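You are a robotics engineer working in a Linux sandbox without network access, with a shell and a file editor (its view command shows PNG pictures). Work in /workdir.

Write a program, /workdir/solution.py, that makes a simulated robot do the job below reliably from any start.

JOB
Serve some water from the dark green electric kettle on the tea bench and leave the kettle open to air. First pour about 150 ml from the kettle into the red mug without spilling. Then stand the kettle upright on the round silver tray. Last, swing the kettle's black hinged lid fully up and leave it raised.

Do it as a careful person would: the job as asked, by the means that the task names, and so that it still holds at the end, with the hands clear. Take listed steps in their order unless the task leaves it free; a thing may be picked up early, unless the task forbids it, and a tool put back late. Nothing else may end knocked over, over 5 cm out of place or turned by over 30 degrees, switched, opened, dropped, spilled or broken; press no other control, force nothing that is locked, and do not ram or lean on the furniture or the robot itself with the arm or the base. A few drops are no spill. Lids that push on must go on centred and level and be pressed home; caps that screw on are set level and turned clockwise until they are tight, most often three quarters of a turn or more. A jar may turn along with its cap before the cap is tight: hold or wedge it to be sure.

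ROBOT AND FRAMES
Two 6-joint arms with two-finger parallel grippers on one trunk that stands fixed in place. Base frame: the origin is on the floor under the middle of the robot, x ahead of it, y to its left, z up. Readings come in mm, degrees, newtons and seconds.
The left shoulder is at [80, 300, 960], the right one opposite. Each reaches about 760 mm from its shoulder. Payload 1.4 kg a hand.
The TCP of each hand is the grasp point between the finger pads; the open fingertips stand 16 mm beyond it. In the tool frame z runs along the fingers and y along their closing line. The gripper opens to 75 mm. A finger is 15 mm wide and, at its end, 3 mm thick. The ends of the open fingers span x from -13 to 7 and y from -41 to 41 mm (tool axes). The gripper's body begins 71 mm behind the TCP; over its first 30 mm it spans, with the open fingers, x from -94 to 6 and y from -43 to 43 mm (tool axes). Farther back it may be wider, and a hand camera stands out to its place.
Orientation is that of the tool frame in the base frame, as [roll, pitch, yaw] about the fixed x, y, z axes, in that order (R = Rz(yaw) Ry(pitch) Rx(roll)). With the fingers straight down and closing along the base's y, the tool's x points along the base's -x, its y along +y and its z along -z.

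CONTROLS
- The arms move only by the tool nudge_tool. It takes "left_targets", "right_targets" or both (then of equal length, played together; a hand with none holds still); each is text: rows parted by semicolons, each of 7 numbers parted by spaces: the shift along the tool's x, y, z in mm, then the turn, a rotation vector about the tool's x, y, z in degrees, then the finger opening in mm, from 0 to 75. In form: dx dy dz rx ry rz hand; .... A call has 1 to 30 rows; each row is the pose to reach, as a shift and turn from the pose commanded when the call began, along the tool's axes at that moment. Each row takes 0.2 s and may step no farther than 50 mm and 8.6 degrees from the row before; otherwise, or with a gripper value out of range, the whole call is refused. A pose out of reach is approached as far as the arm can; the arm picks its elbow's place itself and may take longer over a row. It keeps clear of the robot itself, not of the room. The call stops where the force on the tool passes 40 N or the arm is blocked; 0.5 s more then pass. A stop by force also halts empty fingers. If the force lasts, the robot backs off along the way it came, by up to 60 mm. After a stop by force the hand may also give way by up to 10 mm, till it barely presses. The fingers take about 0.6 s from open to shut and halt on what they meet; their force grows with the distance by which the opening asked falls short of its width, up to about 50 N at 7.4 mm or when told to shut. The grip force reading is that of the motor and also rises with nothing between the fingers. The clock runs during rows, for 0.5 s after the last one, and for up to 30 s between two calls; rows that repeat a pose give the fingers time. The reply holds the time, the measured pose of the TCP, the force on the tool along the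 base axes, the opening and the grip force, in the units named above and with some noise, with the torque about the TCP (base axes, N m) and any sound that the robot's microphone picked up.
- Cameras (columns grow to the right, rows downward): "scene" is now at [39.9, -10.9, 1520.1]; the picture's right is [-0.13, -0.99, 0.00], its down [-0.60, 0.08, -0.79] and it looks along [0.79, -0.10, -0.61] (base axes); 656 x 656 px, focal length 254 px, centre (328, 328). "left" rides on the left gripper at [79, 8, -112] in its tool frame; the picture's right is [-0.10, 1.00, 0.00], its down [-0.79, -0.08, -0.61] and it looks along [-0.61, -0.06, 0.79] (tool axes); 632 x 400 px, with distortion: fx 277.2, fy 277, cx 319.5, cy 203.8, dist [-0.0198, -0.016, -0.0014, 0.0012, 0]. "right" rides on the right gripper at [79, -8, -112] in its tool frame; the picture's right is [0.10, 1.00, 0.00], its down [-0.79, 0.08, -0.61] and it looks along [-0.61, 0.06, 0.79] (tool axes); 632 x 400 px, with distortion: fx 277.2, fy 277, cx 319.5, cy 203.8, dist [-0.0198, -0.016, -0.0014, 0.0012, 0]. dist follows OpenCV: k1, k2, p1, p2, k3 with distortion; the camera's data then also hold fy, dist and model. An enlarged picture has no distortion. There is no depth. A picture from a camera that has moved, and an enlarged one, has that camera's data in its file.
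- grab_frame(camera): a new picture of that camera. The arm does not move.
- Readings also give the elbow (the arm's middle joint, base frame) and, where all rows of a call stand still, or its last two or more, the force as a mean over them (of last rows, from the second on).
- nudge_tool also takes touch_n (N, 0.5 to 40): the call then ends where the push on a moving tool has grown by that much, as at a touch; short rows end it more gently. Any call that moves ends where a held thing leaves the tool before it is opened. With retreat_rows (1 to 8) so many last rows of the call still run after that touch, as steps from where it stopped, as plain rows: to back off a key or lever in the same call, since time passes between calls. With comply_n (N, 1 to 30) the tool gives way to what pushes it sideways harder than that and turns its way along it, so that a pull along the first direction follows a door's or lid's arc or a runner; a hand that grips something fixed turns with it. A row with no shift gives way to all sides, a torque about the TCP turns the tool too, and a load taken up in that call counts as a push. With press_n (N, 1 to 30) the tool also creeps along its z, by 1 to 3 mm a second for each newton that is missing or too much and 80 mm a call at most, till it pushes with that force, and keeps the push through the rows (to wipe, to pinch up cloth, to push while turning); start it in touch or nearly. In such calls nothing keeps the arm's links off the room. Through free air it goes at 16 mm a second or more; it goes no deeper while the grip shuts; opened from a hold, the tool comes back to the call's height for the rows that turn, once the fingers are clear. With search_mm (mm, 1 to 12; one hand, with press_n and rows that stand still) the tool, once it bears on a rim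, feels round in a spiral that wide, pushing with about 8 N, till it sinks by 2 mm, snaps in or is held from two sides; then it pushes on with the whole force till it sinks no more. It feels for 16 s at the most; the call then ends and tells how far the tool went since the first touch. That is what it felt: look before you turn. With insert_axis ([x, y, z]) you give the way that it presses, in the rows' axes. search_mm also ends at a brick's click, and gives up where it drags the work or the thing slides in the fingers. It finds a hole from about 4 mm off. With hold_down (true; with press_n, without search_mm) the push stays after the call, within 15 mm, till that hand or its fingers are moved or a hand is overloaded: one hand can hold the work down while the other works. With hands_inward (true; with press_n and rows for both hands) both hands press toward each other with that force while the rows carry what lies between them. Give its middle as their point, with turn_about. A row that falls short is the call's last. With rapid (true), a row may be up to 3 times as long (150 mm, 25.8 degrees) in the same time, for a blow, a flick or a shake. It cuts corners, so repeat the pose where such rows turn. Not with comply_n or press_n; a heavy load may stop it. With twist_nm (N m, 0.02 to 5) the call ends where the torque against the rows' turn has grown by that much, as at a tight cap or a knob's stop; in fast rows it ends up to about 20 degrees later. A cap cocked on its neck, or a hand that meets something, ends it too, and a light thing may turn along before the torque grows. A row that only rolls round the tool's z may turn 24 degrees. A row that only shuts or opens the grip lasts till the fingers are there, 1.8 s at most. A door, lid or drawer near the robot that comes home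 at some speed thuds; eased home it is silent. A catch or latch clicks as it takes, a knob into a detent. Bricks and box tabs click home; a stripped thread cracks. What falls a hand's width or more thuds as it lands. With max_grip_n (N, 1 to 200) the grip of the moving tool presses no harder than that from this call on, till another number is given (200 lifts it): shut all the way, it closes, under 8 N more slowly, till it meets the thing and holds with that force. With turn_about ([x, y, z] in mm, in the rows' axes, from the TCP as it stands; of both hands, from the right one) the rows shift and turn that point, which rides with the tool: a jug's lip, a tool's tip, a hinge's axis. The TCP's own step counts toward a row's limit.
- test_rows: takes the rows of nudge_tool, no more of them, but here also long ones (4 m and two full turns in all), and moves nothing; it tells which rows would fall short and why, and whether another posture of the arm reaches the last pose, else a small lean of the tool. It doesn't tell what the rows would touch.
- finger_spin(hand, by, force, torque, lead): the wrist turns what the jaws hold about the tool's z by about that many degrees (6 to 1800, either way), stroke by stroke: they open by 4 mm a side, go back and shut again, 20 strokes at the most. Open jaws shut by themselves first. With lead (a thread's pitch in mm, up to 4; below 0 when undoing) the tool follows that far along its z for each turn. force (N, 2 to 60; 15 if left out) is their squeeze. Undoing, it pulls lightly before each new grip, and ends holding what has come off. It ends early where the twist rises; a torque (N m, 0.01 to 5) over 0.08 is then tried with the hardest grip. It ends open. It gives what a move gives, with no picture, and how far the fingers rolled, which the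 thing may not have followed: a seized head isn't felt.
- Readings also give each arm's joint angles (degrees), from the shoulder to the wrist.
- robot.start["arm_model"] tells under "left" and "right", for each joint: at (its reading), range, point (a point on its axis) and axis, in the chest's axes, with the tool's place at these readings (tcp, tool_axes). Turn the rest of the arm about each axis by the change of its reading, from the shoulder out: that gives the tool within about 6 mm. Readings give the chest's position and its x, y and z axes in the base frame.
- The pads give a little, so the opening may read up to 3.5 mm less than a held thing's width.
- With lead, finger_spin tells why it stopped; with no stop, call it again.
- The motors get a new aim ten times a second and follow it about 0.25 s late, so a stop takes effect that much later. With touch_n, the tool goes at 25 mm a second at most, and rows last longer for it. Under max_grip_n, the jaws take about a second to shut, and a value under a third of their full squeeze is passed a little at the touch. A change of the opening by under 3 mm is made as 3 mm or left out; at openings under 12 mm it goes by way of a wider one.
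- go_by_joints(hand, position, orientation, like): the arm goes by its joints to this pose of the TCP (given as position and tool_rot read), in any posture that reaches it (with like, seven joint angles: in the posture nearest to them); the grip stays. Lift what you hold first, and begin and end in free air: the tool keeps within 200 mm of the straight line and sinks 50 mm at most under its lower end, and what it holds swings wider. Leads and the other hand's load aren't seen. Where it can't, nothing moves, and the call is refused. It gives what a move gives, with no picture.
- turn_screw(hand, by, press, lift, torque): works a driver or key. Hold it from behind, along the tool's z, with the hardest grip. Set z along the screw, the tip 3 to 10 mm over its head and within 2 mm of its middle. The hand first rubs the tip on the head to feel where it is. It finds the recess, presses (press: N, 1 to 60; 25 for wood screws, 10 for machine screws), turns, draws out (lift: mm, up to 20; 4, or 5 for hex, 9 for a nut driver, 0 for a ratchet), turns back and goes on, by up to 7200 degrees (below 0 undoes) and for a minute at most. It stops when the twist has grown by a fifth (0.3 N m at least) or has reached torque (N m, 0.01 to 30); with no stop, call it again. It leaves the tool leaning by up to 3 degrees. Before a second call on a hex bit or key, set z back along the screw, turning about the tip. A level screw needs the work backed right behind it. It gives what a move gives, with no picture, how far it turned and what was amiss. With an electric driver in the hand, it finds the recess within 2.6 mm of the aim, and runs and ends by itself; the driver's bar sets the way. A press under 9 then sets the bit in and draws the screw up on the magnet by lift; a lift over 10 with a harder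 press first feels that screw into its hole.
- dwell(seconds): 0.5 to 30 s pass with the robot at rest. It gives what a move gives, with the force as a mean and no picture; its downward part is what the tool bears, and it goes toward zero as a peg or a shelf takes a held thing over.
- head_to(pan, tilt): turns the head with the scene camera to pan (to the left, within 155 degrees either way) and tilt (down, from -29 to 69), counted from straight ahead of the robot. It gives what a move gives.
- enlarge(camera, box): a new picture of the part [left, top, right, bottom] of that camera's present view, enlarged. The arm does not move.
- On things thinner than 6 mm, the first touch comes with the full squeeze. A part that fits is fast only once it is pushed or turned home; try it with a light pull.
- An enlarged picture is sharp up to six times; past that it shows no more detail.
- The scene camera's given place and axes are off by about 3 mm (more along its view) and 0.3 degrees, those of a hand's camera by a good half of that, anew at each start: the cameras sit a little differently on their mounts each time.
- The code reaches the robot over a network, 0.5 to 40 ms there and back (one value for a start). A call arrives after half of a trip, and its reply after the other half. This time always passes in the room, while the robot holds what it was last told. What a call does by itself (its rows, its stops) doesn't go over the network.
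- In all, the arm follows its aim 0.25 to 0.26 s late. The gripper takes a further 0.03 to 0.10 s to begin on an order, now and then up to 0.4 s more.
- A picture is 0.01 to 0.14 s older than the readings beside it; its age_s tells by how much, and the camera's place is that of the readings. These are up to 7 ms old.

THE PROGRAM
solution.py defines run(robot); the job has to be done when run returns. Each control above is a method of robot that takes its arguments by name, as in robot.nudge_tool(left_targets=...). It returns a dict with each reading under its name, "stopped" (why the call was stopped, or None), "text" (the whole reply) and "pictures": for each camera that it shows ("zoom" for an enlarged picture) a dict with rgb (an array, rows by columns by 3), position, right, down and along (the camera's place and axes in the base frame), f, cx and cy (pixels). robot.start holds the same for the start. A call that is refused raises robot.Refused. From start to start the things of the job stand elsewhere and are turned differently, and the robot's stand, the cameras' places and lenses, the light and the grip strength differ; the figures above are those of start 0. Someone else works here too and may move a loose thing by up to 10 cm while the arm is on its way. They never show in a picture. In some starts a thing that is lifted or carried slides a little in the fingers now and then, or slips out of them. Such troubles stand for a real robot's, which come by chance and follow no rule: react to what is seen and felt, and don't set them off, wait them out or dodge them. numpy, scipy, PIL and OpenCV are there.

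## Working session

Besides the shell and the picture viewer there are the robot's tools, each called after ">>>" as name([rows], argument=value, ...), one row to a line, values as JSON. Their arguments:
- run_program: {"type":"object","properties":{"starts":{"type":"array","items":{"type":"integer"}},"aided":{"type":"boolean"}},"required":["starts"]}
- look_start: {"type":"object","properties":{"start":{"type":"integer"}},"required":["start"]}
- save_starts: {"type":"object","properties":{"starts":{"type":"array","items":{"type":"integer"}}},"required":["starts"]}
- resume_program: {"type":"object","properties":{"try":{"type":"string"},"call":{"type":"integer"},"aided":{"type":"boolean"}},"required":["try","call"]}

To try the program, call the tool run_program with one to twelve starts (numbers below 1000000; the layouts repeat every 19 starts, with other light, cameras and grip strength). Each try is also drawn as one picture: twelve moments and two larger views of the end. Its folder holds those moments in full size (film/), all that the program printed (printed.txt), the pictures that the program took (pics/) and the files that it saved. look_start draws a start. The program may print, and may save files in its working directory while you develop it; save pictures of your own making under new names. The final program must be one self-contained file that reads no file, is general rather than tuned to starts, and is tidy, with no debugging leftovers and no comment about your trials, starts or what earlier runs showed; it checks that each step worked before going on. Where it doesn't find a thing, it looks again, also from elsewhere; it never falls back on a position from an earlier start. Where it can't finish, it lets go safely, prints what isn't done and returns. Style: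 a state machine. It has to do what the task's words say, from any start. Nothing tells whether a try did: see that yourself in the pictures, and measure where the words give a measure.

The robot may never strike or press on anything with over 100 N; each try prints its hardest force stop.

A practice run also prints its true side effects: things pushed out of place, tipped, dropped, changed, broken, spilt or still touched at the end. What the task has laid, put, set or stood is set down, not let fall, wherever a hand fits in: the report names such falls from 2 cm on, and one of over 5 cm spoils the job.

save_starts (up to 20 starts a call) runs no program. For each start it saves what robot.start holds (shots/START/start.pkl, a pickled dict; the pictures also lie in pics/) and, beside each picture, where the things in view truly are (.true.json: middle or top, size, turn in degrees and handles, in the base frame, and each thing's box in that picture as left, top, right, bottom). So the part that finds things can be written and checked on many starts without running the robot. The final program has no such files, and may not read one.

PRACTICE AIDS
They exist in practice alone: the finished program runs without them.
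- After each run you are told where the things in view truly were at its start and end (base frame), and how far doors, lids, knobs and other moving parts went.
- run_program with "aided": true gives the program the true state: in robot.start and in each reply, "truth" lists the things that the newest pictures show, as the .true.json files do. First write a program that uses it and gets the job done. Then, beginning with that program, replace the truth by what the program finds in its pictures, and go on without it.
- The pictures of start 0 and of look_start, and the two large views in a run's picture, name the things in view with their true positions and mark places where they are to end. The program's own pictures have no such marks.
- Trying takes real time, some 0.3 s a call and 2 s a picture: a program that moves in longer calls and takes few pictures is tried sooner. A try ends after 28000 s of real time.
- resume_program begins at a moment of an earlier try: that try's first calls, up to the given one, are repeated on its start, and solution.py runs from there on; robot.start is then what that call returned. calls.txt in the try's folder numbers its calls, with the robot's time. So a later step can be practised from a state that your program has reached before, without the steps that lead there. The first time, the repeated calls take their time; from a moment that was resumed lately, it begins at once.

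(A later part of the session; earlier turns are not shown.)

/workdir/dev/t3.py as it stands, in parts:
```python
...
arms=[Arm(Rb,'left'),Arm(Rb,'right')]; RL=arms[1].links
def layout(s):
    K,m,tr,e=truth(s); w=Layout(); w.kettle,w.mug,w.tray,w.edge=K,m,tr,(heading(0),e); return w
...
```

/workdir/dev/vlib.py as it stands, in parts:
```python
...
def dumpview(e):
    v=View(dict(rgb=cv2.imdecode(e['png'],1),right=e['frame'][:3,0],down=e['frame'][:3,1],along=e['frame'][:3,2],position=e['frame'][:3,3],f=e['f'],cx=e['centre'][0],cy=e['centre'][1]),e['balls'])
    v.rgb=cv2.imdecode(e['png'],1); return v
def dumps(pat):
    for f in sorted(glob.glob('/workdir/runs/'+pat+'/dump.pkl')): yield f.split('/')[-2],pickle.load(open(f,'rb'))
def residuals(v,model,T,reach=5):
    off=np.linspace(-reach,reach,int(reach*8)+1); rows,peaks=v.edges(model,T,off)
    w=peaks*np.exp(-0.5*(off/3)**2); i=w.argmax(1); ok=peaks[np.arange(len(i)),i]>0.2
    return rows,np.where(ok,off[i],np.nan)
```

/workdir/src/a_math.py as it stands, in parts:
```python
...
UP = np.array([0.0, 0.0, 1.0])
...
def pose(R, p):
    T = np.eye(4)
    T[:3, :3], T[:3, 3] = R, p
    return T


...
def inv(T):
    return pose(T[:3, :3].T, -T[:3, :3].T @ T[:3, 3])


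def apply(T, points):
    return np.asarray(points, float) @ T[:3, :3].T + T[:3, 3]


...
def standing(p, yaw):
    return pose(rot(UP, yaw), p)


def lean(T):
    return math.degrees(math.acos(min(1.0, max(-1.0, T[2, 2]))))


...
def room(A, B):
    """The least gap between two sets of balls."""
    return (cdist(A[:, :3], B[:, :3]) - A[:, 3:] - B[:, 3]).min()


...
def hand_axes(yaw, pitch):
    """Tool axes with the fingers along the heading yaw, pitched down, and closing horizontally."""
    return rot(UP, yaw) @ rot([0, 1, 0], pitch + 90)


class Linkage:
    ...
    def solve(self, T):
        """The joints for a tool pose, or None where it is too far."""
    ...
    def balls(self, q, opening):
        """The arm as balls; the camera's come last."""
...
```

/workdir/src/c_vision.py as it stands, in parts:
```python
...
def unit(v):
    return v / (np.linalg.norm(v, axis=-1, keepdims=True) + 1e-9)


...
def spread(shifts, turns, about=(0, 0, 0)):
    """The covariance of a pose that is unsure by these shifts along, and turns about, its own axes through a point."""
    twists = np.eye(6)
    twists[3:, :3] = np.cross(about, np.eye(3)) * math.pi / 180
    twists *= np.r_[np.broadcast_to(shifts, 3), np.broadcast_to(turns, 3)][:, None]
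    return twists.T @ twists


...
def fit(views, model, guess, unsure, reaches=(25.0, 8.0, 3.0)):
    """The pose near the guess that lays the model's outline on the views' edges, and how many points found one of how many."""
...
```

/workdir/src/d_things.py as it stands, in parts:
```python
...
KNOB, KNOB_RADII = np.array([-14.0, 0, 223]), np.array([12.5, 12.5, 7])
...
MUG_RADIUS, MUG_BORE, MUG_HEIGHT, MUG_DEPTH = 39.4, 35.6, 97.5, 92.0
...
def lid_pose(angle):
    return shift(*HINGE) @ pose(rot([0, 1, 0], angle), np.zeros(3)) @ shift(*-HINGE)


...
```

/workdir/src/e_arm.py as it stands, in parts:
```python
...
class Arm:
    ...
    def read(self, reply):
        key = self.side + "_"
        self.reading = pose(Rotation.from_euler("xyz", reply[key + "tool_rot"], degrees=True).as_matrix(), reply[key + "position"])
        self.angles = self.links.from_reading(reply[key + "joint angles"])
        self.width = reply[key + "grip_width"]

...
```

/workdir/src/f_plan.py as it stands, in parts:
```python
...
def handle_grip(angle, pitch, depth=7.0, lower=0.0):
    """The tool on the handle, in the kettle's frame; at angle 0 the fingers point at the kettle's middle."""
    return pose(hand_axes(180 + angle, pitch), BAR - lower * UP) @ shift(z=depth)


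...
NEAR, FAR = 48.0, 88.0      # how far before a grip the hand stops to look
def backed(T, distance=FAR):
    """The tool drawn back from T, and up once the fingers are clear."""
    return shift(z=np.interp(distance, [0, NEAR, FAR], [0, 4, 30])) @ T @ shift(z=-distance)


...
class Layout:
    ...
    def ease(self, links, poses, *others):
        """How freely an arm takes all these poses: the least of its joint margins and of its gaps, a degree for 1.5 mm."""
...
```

```bash
cd /workdir; cat > dev/c3.py <<'E'
exec(open('/workdir/dev/vlib.py').read())
acc={}
for run,d in dumps(sys.argv[1]):
    for e in d:
        if e['name']!='mug' or e['found']<100 or (e['who']=='mug_in' and e['call']%3) or e['f']<400: continue
        v=dumpview(e); T,a,n=fit([v],mug_model,e['T'],spread(20,[2,2,.01],MUG_HEIGHT*UP),(8,3))
        rows,res=residuals(v,mug_model,T,2); p=rows[:,:3]; r=np.hypot(p[:,0],p[:,1]); eye=apply(inv(T),v.frame[:3,3]); c=(p[:,:2]@unit(eye[:2]))/r
        lab=np.full(len(p),'flank lo',object); lab[p[:,2]>50]='flank hi'; top=np.abs(p[:,2]-MUG_HEIGHT)<.01
        lab[top&(r<37.5)]='bore side'; lab[top&(r<37.5)&(c>.6)]='bore near'; lab[top&(r<37.5)&(c<-.6)]='bore far'; lab[top&(r>37.5)]='rim side'; lab[top&(r>37.5)&(c<-.6)]='rim far'; lab[p[:,2]<5]='foot side'; lab[(p[:,2]<5)&(c>.7)]='foot near'
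        A=acc.setdefault(e['who']+run[-2:],{}); A.setdefault('%',[]).append(100*a/n); A.setdefault('lean',[]).append(lean(T))
        for l in set(lab):
            if np.isfinite(res[lab==l]).sum()>3: A.setdefault(l,[]).append(np.nanmedian(res[lab==l]))
for who,a in acc.items(): print(who,' | '.join('%s %.1f'%(l,np.mean(x)) for l,x in sorted(a.items())))
E
python3 dev/c3.py '028*'
```

```text
find_mugt1 % 92.0 | bore far 0.0 | bore near -0.2 | bore side 0.1 | flank hi 0.1 | flank lo -0.2 | foot near 0.0 | foot side -0.1 | lean 2.4 | rim far -0.1 | rim side 0.4
mug_int1 % 93.7 | bore far 0.2 | bore near 0.0 | bore side 0.0 | flank hi 0.0 | flank lo -0.2 | foot near 0.0 | foot side -0.4 | lean 2.6 | rim far 0.0 | rim side 0.2
find_mug16 % 90.2 | bore far 0.0 | bore near -0.2 | bore side 0.1 | flank hi 0.0 | flank lo -0.2 | foot near 0.0 | foot side 0.0 | lean 3.3 | rim far 0.0 | rim side 0.5
find_mugt2 % 91.1 | bore far 0.0 | bore near -0.2 | bore side -0.0 | flank hi 0.0 | flank lo -0.2 | foot near 0.0 | foot side -0.1 | lean 2.9 | rim far -0.2 | rim side 0.2
mug_int2 % 88.5 | bore far 0.0 | bore near 0.0 | bore side -0.1 | flank hi -0.1 | flank lo -0.2 | foot near 0.2 | foot side -0.4 | lean 0.9 | rim far 0.0 | rim side 0.2
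```

```bash
cd /workdir; cat > dev/t9.py <<'E'
__name__='x'
exec(open('/workdir/dev/t3.py').read())
LL=arms[0].links
for s,yaw in ((1,-130),(1,-115),(7,-136),(12,-140),(14,-125)):
    w=layout(s); K=standing(w.tray+4*UP,yaw); print('layout',s,yaw)
    for a in (-90,-75,-60,-45):
        o=' a%d:'%a
        for p,lo in ((0,0),(12,24),(6,10)):
            G=handle_grip(a,p,14,lo); Ts=[K@G,backed(K@G,NEAR),backed(K@G)]; e=w.ease(RL,Ts); o+='  p%d ease %d'%(p,e)
            if e>-5:
                RB=np.vstack([RL.balls(RL.solve(T),22 if i==0 else 54) for i,T in enumerate(Ts)])
                for h in (90,75):
                    N=pose(hand_axes(h,0),KNOB-3*UP); qs=[LL.solve(T) for T in (K@N,K@lid_pose(18)@N,backed(K@N))]
                    o+=' h%d:%s'%(h,'--' if any(q is None for q in qs) else int(min(room(LL.balls(q,24),RB) for q in qs)))
        print(o)
E
python3 dev/t9.py
```

```text
layout 1 -130
 a-90:  p0 ease -112  p12 ease 3 h90:17 h75:33  p6 ease -10
 a-75:  p0 ease 10 h90:43 h75:61  p12 ease 17 h90:43 h75:60  p6 ease 13 h90:41 h75:60
 a-60:  p0 ease 16 h90:59 h75:80  p12 ease 17 h90:59 h75:79  p6 ease 17 h90:57 h75:79
 a-45:  p0 ease 16 h90:69 h75:90  p12 ease 17 h90:71 h75:92  p6 ease 17 h90:70 h75:91
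layout 1 -115
 a-90:  p0 ease 16 h90:25 h75:39  p12 ease 17 h90:17 h75:33  p6 ease 17 h90:21 h75:35
 a-75:  p0 ease 15 h90:43 h75:61  p12 ease 17 h90:43 h75:60  p6 ease 17 h90:41 h75:60
 a-60:  p0 ease 16 h90:59 h75:80  p12 ease 17 h90:59 h75:79  p6 ease 17 h90:57 h75:79
 a-45:  p0 ease 16 h90:69 h75:90  p12 ease 17 h90:71 h75:92  p6 ease 17 h90:70 h75:91
layout 7 -136
 a-90:  p0 ease -99  p12 ease -4 h90:10 h75:--  p6 ease -5
 a-75:  p0 ease 13 h90:43 h75:--  p12 ease 17 h90:43 h75:--  p6 ease 15 h90:41 h75:--
 a-60:  p0 ease 16 h90:59 h75:--  p12 ease 17 h90:59 h75:--  p6 ease 17 h90:57 h75:--
 a-45:  p0 ease 15 h90:69 h75:--  p12 ease 17 h90:71 h75:--  p6 ease 17 h90:70 h75:--
layout 12 -140
 a-90:  p0 ease -108  p12 ease 10 h90:17 h75:--  p6 ease 4 h90:17 h75:--
 a-75:  p0 ease 13 h90:43 h75:--  p12 ease 17 h90:43 h75:--  p6 ease 15 h90:41 h75:--
 a-60:  p0 ease 16 h90:59 h75:--  p12 ease 17 h90:59 h75:--  p6 ease 17 h90:57 h75:--
 a-45:  p0 ease 16 h90:69 h75:--  p12 ease 17 h90:71 h75:--  p6 ease 17 h90:70 h75:--
layout 14 -125
 a-90:  p0 ease -131  p12 ease -26  p6 ease -42
 a-75:  p0 ease -128  p12 ease 10 h90:43 h75:60  p6 ease 4 h90:41 h75:60
 a-60:  p0 ease 14 h90:59 h75:80  p12 ease 17 h90:59 h75:79  p6 ease 17 h90:57 h75:79
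 a-45:  p0 ease 12 h90:69 h75:90  p12 ease 17 h90:71 h75:92  p6 ease 17 h90:70 h75:91
```

```bash
cd /workdir && ls && wc -l src/*.py && cat build.sh && cat src/g_job.py
```

```text
__pycache__
build.sh
dev
geo.py
mont.py
pics
runs
shots
solution.py
src
start0
  191 src/a_math.py
  149 src/c_vision.py
  196 src/d_things.py
  196 src/e_arm.py
  201 src/f_plan.py
  325 src/g_job.py
   58 src/x_truth.py
  137 src/y_dev.py
 1453 total
#!/bin/bash
cd /workdir; cat src/a_math.py src/c_vision.py src/d_things.py src/e_arm.py src/f_plan.py src/g_job.py > solution.py
for f in "$@"; do cat $f >> solution.py; done; python3 -m py_compile solution.py

# ---------------------------------------------------------------- the job

SERVING, ML_PER_DEGREE = 150.0, 21.0
HANDLE_OPENING, KNOB_OPENING = 54.0, 50.0


class Job:
    """A state machine. Each state does one step, checks it, and returns the next state."""

    def __init__(self, robot):
        self.robot = robot
        self.left, self.right = self.arms = Arm(robot, "left"), Arm(robot, "right")
        self.head, self.layout = Head(robot, self.arms), Layout()
        self.engaged = set()        # the arms whose fingers are at the kettle
        self.held = None            # the kettle's pose in the right tool's frame, while it is carried
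        self.tipping = None         # the kettle's tilt, while it stands before the mug
        self.wrist = CARRY_WRIST
        self.water, self.served, self.lid_tries, self.troubles, self.rounds = 0.0, False, 0, 0, 0

    def run(self):
        state = self.prepare
        while state:
            try:
                state = state()
            except (Trouble, self.robot.Refused) as trouble:
                print("Trouble in %s: %s" % (state.__name__, trouble))
                self.troubles += 1
                state = self.recover if self.troubles < 9 else None
        print("\n".join("Not done: " + step for step in self.steps_left()) or "Done: about %.0f ml poured." % self.water)

    def steps_left(self):
        layout = self.layout
        known = layout.kettle is not None and layout.tray is not None
        steps = {"pouring the water into the mug": self.served, "standing the kettle on the tray": known and layout.on_tray(),
                 "raising the lid": layout.lid > LID_OPEN - 7}
        return [step for step, done in steps.items() if not done]

    # ------------------------------------------------------------ states

    def prepare(self):
        for arm in self.arms:
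            arm.follow(list(np.linspace(arm.goal, arm.rest, 30)[1:]), Arm.FREE)
        return self.survey

    def survey(self):
        layout = self.layout
        kettle = mug = tray = None
        for pan, tilt in ((0, 45), (22, 40), (-22, 40), (0, 58)):
            self.robot.head_to(pan=pan, tilt=tilt)
            self.head.wide()
            kettle = self.find_kettle() if kettle is None else kettle
            mug = self.find_mug() if mug is None else mug
            tray = self.find_tray() if tray is None else tray
            if kettle is not None and mug is not None and tray is not None:
                break
        else:
            raise Trouble("the kettle, the mug and the tray are not all to be seen")
        layout.kettle, layout.mug, layout.tray = kettle, mug, tray
        layout.edge = layout.edge or front_edge(self.head.whole, [kettle[:3, 3], mug, tray])
        self.rounds += 1
        if not self.steps_left() or self.rounds > 16 or self.troubles > 5:
            return None
        if self.served and layout.on_tray():
            return self.open_lid
        return self.take if layout.can_take(self.right.links, kettle) else self.turn

    def turn(self):
        """Slides the kettle round on the bench so that the right hand can take it."""
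        arm, grip, path = self.layout.turning(self.arms)
        self.grasp(arm, grip, HANDLE_OPENING)
        self.slide(arm, grip, path)
        self.let_go(arm)
        self.park(arm)
        return self.survey

    def take(self):
        right, layout = self.right, self.layout
        self.grasp(right, CARRY_GRIP, HANDLE_OPENING)
        self.slide(right, CARRY_GRIP, layout.slide_to(carried(right.links, np.zeros(3), layout.lifting_spot(right.links))))
        self.held = inv(CARRY_GRIP)
        right.line(shift(z=LIFT) @ right.target, Arm.LOADED, np.r_[WEIGHT * UP, 0, 0, 0])
        right.settle(5)
        self.check_load()
        return self.place if self.served else self.carry

    def carry(self):
        """Brings the kettle, tilted but not yet pouring, above the place from which it pours."""
        right, layout = self.right, self.layout
        self.head.wide()
        mug = self.find_mug()
        layout.mug = layout.mug if mug is None else mug
        self.wrist, tilt = layout.pouring_range(right.links, self.spout())
        right.trace(layout.route(right.links, right.target, self.tipped(layout.mug, tilt)), Arm.LOADED)
        self.tipping = tilt
        right.settle(5)
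        return self.aim

    def aim(self):
        """Sets the left camera over the mug and finds the mug from there."""
        left, right, layout = self.left, self.right, self.layout
        tools = [right.target] + [self.tipped(layout.mug, tilt) for tilt in (self.tipping, 70, 100, 85)]
        others = np.vstack([right.links.balls(right.joints_for(T), right.width) for T in tools])
        left.travel(layout.viewpoint(left, [T @ self.held for T in tools], others),
                    layout.clearance(right.balls(), placed(right.pose @ self.held, KETTLE_BALLS)), 0.0)
        left.settle()
        view = left.look(right.balls())
        believed = right.pose @ self.held
        mug = self.mug_in(view, [shift(*place[:2], BENCH) for place in patches(view, RED, BENCH + 45, 1500, 14000)[:3]])
        kettle = best_fit(view, kettle_model, [shift(*mug[:3, 3] - layout.mug) @ believed] + around(believed, 20),
                          spread(20, 3, SPOUT))
        if kettle is not None:
            left.correct(shift(*apply(believed, SPOUT) - apply(kettle, SPOUT)))
            mug = shift(*apply(believed, SPOUT) - apply(kettle, SPOUT)) @ mug
        moved = np.linalg.norm((mug[:3, 3] - layout.mug)[:2])
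        layout.mug = np.r_[mug[:2, 3], BENCH]
        if moved > 45:
            self.park(left)
            return self.carry
        self.seen = mug, believed
        return self.pour

    def pour(self):
        """Tilts in steps that cannot overfill the mug, keeping the spout over it, till the mug holds the serving."""
        left, right, layout = self.left, self.right, self.layout
        mug, kettle = self.seen
        in_hand, place = inv(right.pose) @ kettle, layout.mug
        right.line(self.tipped(place, self.tipping), Arm.LOADED)
        right.settle(3)
        for _ in range(120):
            mouth = apply(mug, MUG_HEIGHT * UP)
            view = left.look(right.balls(), (mouth + apply(right.pose @ in_hand, [-40, 0, 190])) / 2, 135)
            mug = self.mug_in(view, [mug])
            kettle = best_fit(view, kettle_model, [right.pose @ in_hand], spread(8, 3, SPOUT))
            if kettle is None:
                raise Trouble("the kettle is not seen over the mug")
            in_hand = inv(right.pose) @ kettle
            view.balls = np.vstack([view.balls, placed(kettle, KETTLE_BALLS[2:4])])
            least, most = water_in(view, mug)
            self.water = max(self.water, least)
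            if self.water > SERVING - 6 or self.tipping >= LAST_TILT:
                break
            miss = (apply(right.target @ self.held, SPOUT) - place) - (apply(kettle, SPOUT) - apply(mug, MUG_HEIGHT * UP) + MUG_HEIGHT * UP)
            place = place + 0.8 * miss
            step = max(min(8, 60 - self.tipping), np.clip(0.75 * (SERVING - most) / ML_PER_DEGREE, 0.3, 2))
            self.tip(place, self.tipping + step * (np.linalg.norm(miss) < 9))
            if self.tipping > 60:
                right.read(self.robot.dwell(seconds=2.5))
        self.served = self.water > SERVING - 20
        self.tip(place, layout.pouring_range(right.links, self.spout())[1])
        self.tipping = None
        self.park(left)
        return self.place

    def place(self):
        right, layout = self.right, self.layout
        self.head.wide()
        tray = self.find_tray()
        layout.tray = layout.tray if tray is None else tray
        right.trace(layout.route(right.links, right.target, carried(right.links, np.zeros(3), layout.tray + LIFT * UP) @ CARRY_GRIP), Arm.LOADED)
        right.settle(5)
        self.check_load()
        self.set_down(layout.tray + 4 * UP)
        self.park(right)
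        return self.survey

    def open_lid(self):
        left, right, layout = self.left, self.right, self.layout
        score, hold, knob = layout.opening(self.arms, layout.kettle)
        if score < 0:
            raise Trouble("the hands cannot get at the lid")
        self.lid_tries += 1
        self.grasp(right, hold, HANDLE_OPENING)
        right.relax()
        self.grasp(left, lid_pose(layout.lid) @ knob, KNOB_OPENING)
        left.relax()
        K = layout.kettle
        hold, knob = inv(K) @ right.pose, inv(K @ lid_pose(layout.lid)) @ left.pose
        left.centre, right.centre = apply(inv(knob), KNOB), apply(inv(hold), [0, 0, 100])
        right.bear(np.r_[-5 * UP, 0, 0, 0])
        lead = 0
        while layout.lid < 15:
            lead += 4
            if lead > 48:
                raise Trouble("the lid does not give")
            left.line(K @ lid_pose(lead) @ knob, Arm.CREEP, np.r_[min(6, lead / 2) * UP, 0, 0, 0])
            arm = apply(hold @ inv(right.pose) @ left.pose @ inv(knob), KNOB) - HINGE
            layout.lid = bearing([-arm[0], arm[2]]) - bearing([HINGE[0] - KNOB[0], KNOB[2] - HINGE[2]])
        left.line(K @ lid_pose(layout.lid) @ knob, Arm.CREEP, np.zeros(6))
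        left.trace([K @ lid_pose(a) @ knob for a in np.linspace(layout.lid, LID_OPEN + 6, 20)], Arm.CREEP)
        layout.lid = LID_OPEN
        left.settle(3, 1)
        self.let_go(left)
        self.park(left)
        self.let_go(right)
        self.park(right)
        return self.survey

    def recover(self):
        raise SystemExit

    # ------------------------------------------------------------ looking

    def find_kettle(self):
        for place in patches(self.head.whole, GREEN, BENCH + 85, 3000, 60000)[:3]:
            view = self.head.close(place + 40 * UP, 240)
            kettle = kettle_near(view, place, (0.0, LID_OPEN) if self.lid_tries else (0.0,))
            if kettle is None:
                continue
            if self.lid_tries:
                self.layout.lid = lid_angle(view, kettle)
            if self.layout.kettle is None:
                self.head.rise += BENCH - kettle[2, 3]
                self.head.whole.frame[2, 3] += BENCH - kettle[2, 3]
                kettle[2, 3] = BENCH
            return standing(kettle[:3, 3], bearing(kettle[:, 0]))

    def find_mug(self):
        for place in patches(self.head.whole, RED, BENCH + 45, 1500, 14000)[:4]:
            view = self.head.close(place, 130, self.kettle_balls())
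            mug = best_fit(view, mug_model, around(shift(*place[:2], BENCH), 15), spread([20, 20, 1], [0.3, 0.3, 0.01]))
            if mug is not None:
                return np.r_[mug[:2, 3], BENCH]

    def find_tray(self):
        for place in round_places(self.head.whole):
            view = self.head.close(place, 170, self.kettle_balls())
            tray = best_fit(view, tray_model, [shift(*place[:2], BENCH)], spread([12, 12, 1], [0.3, 0.3, 0.01]))
            if tray is not None:
                return np.r_[tray[:2, 3], BENCH]

    def mug_in(self, view, guesses):
        mug = best_fit(view, mug_model, guesses + around(shift(*self.layout.mug), 20), spread(20, [2, 2, 0.01], MUG_HEIGHT * UP))
        if mug is None:
            raise Trouble("the left camera does not see the mug")
        return mug

    def kettle_balls(self):
        if self.held is not None:
            return placed(self.right.pose @ self.held, KETTLE_BALLS)
        return NOTHING if self.layout.kettle is None else self.layout.kettle_balls()

    def check_load(self):
        """Sees that the kettle hangs in the hand, and how."""
        believed = self.right.pose @ self.held
        view = self.head.close(apply(believed, 110 * UP), 200)
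        kettle = best_fit(view, kettle_model, [believed] + around(believed, 12), spread(10, 4, BAR))
        if kettle is None or self.right.width < 12:
            raise Trouble("the kettle is not seen in the hand")
        self.held = inv(self.right.pose) @ kettle
        self.right.centre = apply(self.held, MASS_CENTRE)

    # ------------------------------------------------------------ handling

    def other(self, arm):
        return self.right if arm is self.left else self.left

    def spout(self):
        """Where the spout is, in the frame of a kettle held just as planned."""
        return apply(CARRY_GRIP @ self.held, SPOUT)

    def tipped(self, mug, tilt):
        return pouring(self.right.links, self.spout(), mug, tilt, self.wrist) @ CARRY_GRIP

    def tip(self, mug, tilt):
        tilts = np.linspace(self.tipping, tilt, int(abs(tilt - self.tipping) / 2) + 2)[1:]
        self.right.trace([self.tipped(mug, t) for t in tilts], Arm.CREEP if tilt >= self.tipping else Arm.LOADED,
                         np.r_[(WEIGHT - self.water / 100) * UP, 0, 0, 0])
        self.tipping = tilt

    def grasp(self, arm, grip, opening):
        """Takes the kettle by the grip, lining the hand up by its camera on the way."""
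        layout, others = self.layout, self.other(arm).balls()
        K, model = layout.kettle, partial(kettle_model, lid=layout.lid)
        arm.travel(arm.joints_for(backed(K @ grip)), layout.clearance(layout.kettle_balls(), others), opening)
        self.engaged.add(arm)
        for distance, unsure in ((FAR, spread(15, 3, BAR)), (NEAR, spread(5, 1.5, BAR))):
            arm.line(backed(K @ grip, distance), Arm.GENTLE)
            arm.settle()
            seen = best_fit(arm.look(others), model, [K] + around(K, 15) * (distance == FAR), unsure)
            if seen is None or gap(K @ grip, seen @ grip)[0] > (45 if distance == FAR else 15):
                raise Trouble("the kettle is not where it was")
            arm.correct(K @ inv(seen))
        arm.line(K @ grip, Arm.GENTLE)
        arm.settle()
        arm.fingers(0.0)
        if not 14 < arm.width < 32:
            raise Trouble("the %s hand holds %.0f mm" % (arm.side, arm.width))

    def slide(self, arm, grip, path):
        """Slides the kettle over the bench, bearing a part of its weight."""
        arm.centre = apply(inv(grip), MASS_CENTRE)
        share = min(0.75, 85 / max(sag(arm.links, arm.joints_for(K @ grip), inv(grip)) for K in path))
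        arm.bear(np.r_[share * WEIGHT * UP, 0, 0, 0])
        arm.trace([K @ grip for K in path], Arm.LOADED)
        self.layout.kettle = standing(np.r_[(arm.pose @ inv(grip))[:2, 3], BENCH], bearing((arm.pose @ inv(grip))[:, 0]))

    def set_down(self, place):
        right = self.right
        K = self.layout.landing(self.arms, place, right.pose, self.held)
        right.line(shift(z=30) @ K @ inv(self.held), Arm.LOADED)
        right.settle(4)
        self.check_load()
        K = self.layout.landing(self.arms, place, right.pose, self.held)
        right.line(K @ inv(self.held), Arm.CREEP)
        right.trim = np.zeros(6)
        right.bear(np.zeros(6))
        self.layout.kettle, self.held = standing(place, bearing(K[:, 0])), None
        self.let_go(right)

    def let_go(self, arm):
        if arm.grip < arm.width:
            arm.relax()
            arm.fingers(arm.width + 8)
        arm.fingers(HANDLE_OPENING)
        T = arm.target
        arm.trace([backed(T, distance) for distance in np.linspace(0, FAR, 10)[1:]], Arm.GENTLE)
        self.engaged.discard(arm)

    def park(self, arm):
        arm.travel(arm.rest, self.layout.clearance(self.kettle_balls(), self.other(arm).balls()), arm.grip)


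def run(robot):
    Job(robot).run()
```

```bash
cd /workdir && cat src/f_plan.py
```

```text
# ---------------------------------------------------------------- planning

def handle_grip(angle, pitch, depth=7.0, lower=0.0):
    """The tool on the handle, in the kettle's frame; at angle 0 the fingers point at the kettle's middle."""
    return pose(hand_axes(180 + angle, pitch), BAR - lower * UP) @ shift(z=depth)


def knob_grip(pitch):
    """The tool on the lid's knob, with the fingers along the hinge."""
    return pose(hand_axes(90, pitch), KNOB - 3 * UP) @ shift(z=0.5 * pitch - 1)


NEAR, FAR = 48.0, 88.0      # how far before a grip the hand stops to look


def backed(T, distance=FAR):
    """The tool drawn back from T, and up once the fingers are clear."""
    return shift(z=np.interp(distance, [0, NEAR, FAR], [0, 4, 30])) @ T @ shift(z=-distance)


# The fingers take the handle from the side, so that pouring is a roll of the hand. With the wrist bent far
# aside, the kettle hangs close to the forearm and weighs least on the soft joints.
CARRY_GRIP, CARRY_WRIST = handle_grip(-90, 0, 14), -80.0
WEIGHT, MASS_CENTRE, LIFT, LAST_TILT = 10.5, np.array([5.0, 0, 75]), 48.0, 104.0


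def carried(links, point, place, tilt=0.0, wrist=CARRY_WRIST):
    """The carried kettle's pose with its point at the place, its spout tilted down, and the wrist bent as given."""
    R = rot([0, 1, 0], -tilt)
    T = pose(R, -R @ point) @ CARRY_GRIP
    yaw = wrist - bearing(T[:3, 2])
    aside = -(rot(UP, yaw) @ apply(T, [-links.OFFSET, 0, -links.HAND]))[1]
    way = place - links.base
    R = rot(UP, yaw + bearing(way) - math.degrees(math.asin(np.clip(aside / math.hypot(way[0], way[1]), -1, 1)))) @ R
    return pose(R, place - R @ point)


def pouring(links, spout, mug, tilt, wrist):
    """The kettle's pose at this tilt, with its spout over the mug and its foot off the bench."""
    over = mug + max(MUG_HEIGHT + 21, SPOUT[2] * math.cos(math.radians(tilt)) + LIFT) * UP
    backward = heading(bearing(carried(links, spout, over, tilt, wrist)[:, 1]) - 90)
    return carried(links, spout, over + np.interp(tilt, [35, 62], [50, 18]) * backward, tilt, wrist)


def sag(links, q, held):
    """How far the command must lead the tool to bear the kettle, which has the pose held in the tool's frame."""
    lead = links.offset(q, WEIGHT * UP, apply(held, MASS_CENTRE))
    return gap(links.tool(q), links.tool(q + lead))[0]


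class Layout:
    """Where the things stand, and the plans that follow from it."""

    def __init__(self):
        self.kettle = self.mug = self.tray = self.edge = None
        self.lid = 0.0

    def depth(self, points):
        """How far behind the bench's front edge."""
        return points @ self.edge[0] - self.edge[1]

    def kettle_balls(self):
        lid = placed(lid_pose(self.lid), np.array([[0, 0, 200, 62.0]])) if self.lid > 4 else NOTHING
        return placed(self.kettle, np.vstack([KETTLE_BALLS, lid]))

    def on_tray(self):
        return np.linalg.norm((self.kettle[:3, 3] - self.tray)[:2]) < 35 and lean(self.kettle) < 4

    def clearance(self, *others):
        """A function for the gap that balls leave to the others, the mug, the tray, the bench and all that stands at its back."""
        rim = ring(TRAY_RADIUS - 14, TRAY_HEIGHT - 20)[::6] + self.tray
        things = np.vstack([*others, [*self.mug + 50 * UP, 72], np.column_stack([rim, np.full(len(rim), 20.0)])])

        def gap_left(balls):
            above, depth = balls[:, 2] - balls[:, 3] - BENCH, self.depth(balls[:, :3]) + balls[:, 3]
            return min(room(balls, things), above.min() + 10, np.maximum(above - 250, 280 - depth).min(), (450 - depth).min())

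        return gap_left

    def ease(self, links, poses, *others):
        """How freely an arm takes all these poses: the least of its joint margins and of its gaps, a degree for 1.5 mm."""
        joints = [links.solve(T) for T in poses]
        least = min(map(links.margin, joints))
        if least < 0:
            return least
        gap_left = self.clearance(*others)
        return min(least, min(gap_left(links.balls(q, 54)) for q in joints) / 1.5)

    def lifting_spot(self, links):
        """A free place near the kettle where the arm can bear it."""
        here = self.kettle[:3, 3]
        steps = np.stack(np.meshgrid(*[np.arange(-240.0, 241, 10)] * 2, [0.0]), -1).reshape(-1, 3)
        ways = here + np.linspace(0, 1, 8)[:, None, None] * steps
        fits = (self.depth(ways[-1]) > min(82, self.depth(here) - 1)) & (self.depth(ways[-1]) < max(self.depth(here), 130) + 1)
        for thing in (self.tray, self.mug):
            fits &= (np.linalg.norm(ways - thing, axis=2) > min(230, np.linalg.norm(here - thing) - 1)).all(0)
        reach = np.linalg.norm(ways[-1] - links.base, axis=1)
        cost = np.maximum(reach - 570, 0) + np.maximum(470 - reach, 0) + 0.3 * np.linalg.norm(steps, axis=1)
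        return ways[-1][np.argmin(np.where(fits, cost, np.inf))]

    def slide_to(self, goal):
        """The kettle's poses on the bench from here to the goal, with the handle passing on the robot's side."""
        here, a, b = self.kettle[:3, 3], bearing(self.kettle[:, 0]) % 360, bearing(goal[:, 0]) % 360
        n = int(max(abs(b - a) / 4, np.linalg.norm(goal[:3, 3] - here) / 12)) + 2
        return [standing(here + s * (goal[:3, 3] - here), a + s * (b - a)) for s in np.linspace(0, 1, n)]

    def can_take(self, links, K):
        T = K @ CARRY_GRIP
        return self.ease(links, [T, backed(T)]) > 4 and -74 < links.solve(T)[4] < 30 and links.margin(links.solve(T)) > 8

    def turning(self, arms):
        """The arm, grip and slide that bring the kettle farthest toward where the right arm can take it."""
        right = arms[1].links
        path = self.slide_to(carried(right, np.zeros(3), self.lifting_spot(right), wrist=-56))
        options = []
        for arm, angle, pitch in itertools.product(arms, range(-90, 91, 15), (12, 24)):
            grip = handle_grip(angle, pitch)
            least = self.ease(arm.links, [backed(path[0] @ grip)])
            for n, K in enumerate(path):
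                T = K @ grip
                least = min(least, self.ease(arm.links, [T]), 105 - abs(wrap(bearing(T[:, 2]) - bearing(self.edge[0]))))
                if least < 6:
                    break
                ease = min(least, self.ease(arm.links, [backed(T)]))
                if n > 0 and ease >= 6:
                    score = 100 * n / (len(path) - 1) + 30 * self.can_take(right, K) + min(ease, 25) - pitch / 3 - abs(angle) / 30
                    options.append((score, arm, grip, path[:n + 1]))
        if not options:
            raise Trouble("neither hand can get at the kettle's handle")
        return max(options, key=lambda option: option[0])[1:]

    def route(self, links, A, B):
        """Tool poses that carry the kettle from A to above B: low, but over the mug's height wherever that is near."""
        poses = []
        for T in links.arc(A, B):
            foot = apply(T @ inv(CARRY_GRIP), ring(BODY[0, 0], 0))
            need = np.interp(np.linalg.norm((foot - self.mug)[:, :2], axis=1).min(), [170, 270], [MUG_HEIGHT + 20, LIFT])
            poses.append(shift(z=max(0.0, BENCH + need - foot[:, 2].min())) @ T)
        return between(A, poses[0]) + poses[1:]

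    def opening(self, arms, K):
        """The best score, with its grips, for the right hand to hold the kettle at K while the left one swings the lid."""
        left, right = (arm.links for arm in arms)
        options = []
        for angle, pitch in itertools.product(range(-60, 46, 15), (8, 0, -5)):
            hold, knob = handle_grip(angle, 12, 10, 24), knob_grip(pitch)
            ease = self.ease(right, [K @ hold, backed(K @ hold)])
            if ease > 0:
                poses = [K @ lid_pose(a) @ knob for a in (0, 30, 60, LID_OPEN + 6)]
                ease = min(ease, self.ease(left, poses + [backed(poses[0]), backed(poses[-1])],
                                           right.balls(right.solve(K @ hold), 22)))
                options.append((min(ease, 16) + pitch / 4 + abs(angle) / 30 - 50 * (ease < 3), hold, knob))
        return max(options, key=lambda option: option[0], default=(-99, None, None))

    def landing(self, arms, place, hand, held):
        """The kettle's pose on the place: as upright as the wrist can hold it, and turned so that its lid can be opened."""
        links, now = arms[1].links, hand @ held
        options = []
        for yaw in range(-175, -89, 5):
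            upright = standing(place, yaw)
            opening = max(-20, self.opening(arms, upright)[0])
            for share in (1.0, 0.7, 0.4, 0.0):
                K = blend(standing(place, yaw - bearing(now[:, 0])) @ pose(now[:3, :3], np.zeros(3)), upright, share)
                K = shift(z=BODY[0, 0] * math.sin(math.radians(lean(K)))) @ K
                T = K @ inv(held)
                ease = self.ease(links, [T, shift(z=LIFT) @ T, backed(T, NEAR), backed(T)])
                if ease > 0:
                    options.append((opening - 2 * lean(K) + 3 * min(ease, 6) - max(0, sag(links, links.solve(T), held) - 85), K))
        if not options:
            raise Trouble("the right arm cannot stand the kettle there")
        return max(options, key=lambda option: option[0])[1]

    def pouring_range(self, links, spout):
        """The wrist's bend for pouring, the most that reaches, and the least tilt at which the kettle can stand before the mug."""
        def margin(tilt, wrist):
            return links.margin(links.solve(pouring(links, spout, self.mug, tilt, wrist) @ CARRY_GRIP))

        wrist = max(range(-72, -19, 6), key=lambda wrist: min(8, margin(70, wrist), margin(LAST_TILT, wrist)))
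        return wrist, max(range(40, 66, 5), key=lambda tilt: min(8, margin(tilt, wrist)))

    def viewpoint(self, arm, kettles, others):
        """Joints from which the arm's camera looks steeply into the mug and also sees the last kettle's spout and knob."""
        links, mouth = arm.links, self.mug + MUG_HEIGHT * UP
        wanted = np.vstack([ring(44, 0)[::15] + mouth, apply(kettles[-1], [SPOUT, KNOB])])
        gap_left = self.clearance(others, *(placed(K, KETTLE_BALLS) for K in kettles))

        def misfit(q):
            camera, balls = links.tool(q) @ arm.mount, links.balls(q, 0)
            eye, local = camera[:3, 3], apply(inv(camera), wanted)
            slope = math.degrees(math.asin(unit(eye - mouth)[2]))
            outside = np.maximum(np.abs(local[:, :2] / np.maximum(local[:, 2:], 1)) - [0.9, 0.52], 0).ravel()
            return np.r_[max(0, 54 - slope) / 3, 30 * outside, max(0, 40 - gap_left(balls)) / 2,
                         np.maximum(4 - sight_gaps(eye, wanted, balls[:-len(links.CAMERA)]), 0) / 3,
                         np.maximum(10 - sight_gaps(eye, wanted, others), 0) / 6]

        toward = bearing(mouth - links.base)
        bounds = links.LOW + [8, 8, 27, 8, 8, 6], links.HIGH - 6
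        results = [least_squares(misfit, [toward + 10, 40, 32, 20, aside, roll], bounds=bounds, x_scale=10, max_nfev=40)
                   for roll in (-105, -35, 35, 105) for aside in (-30, 20)]
        return min(results, key=lambda result: result.cost).x
```

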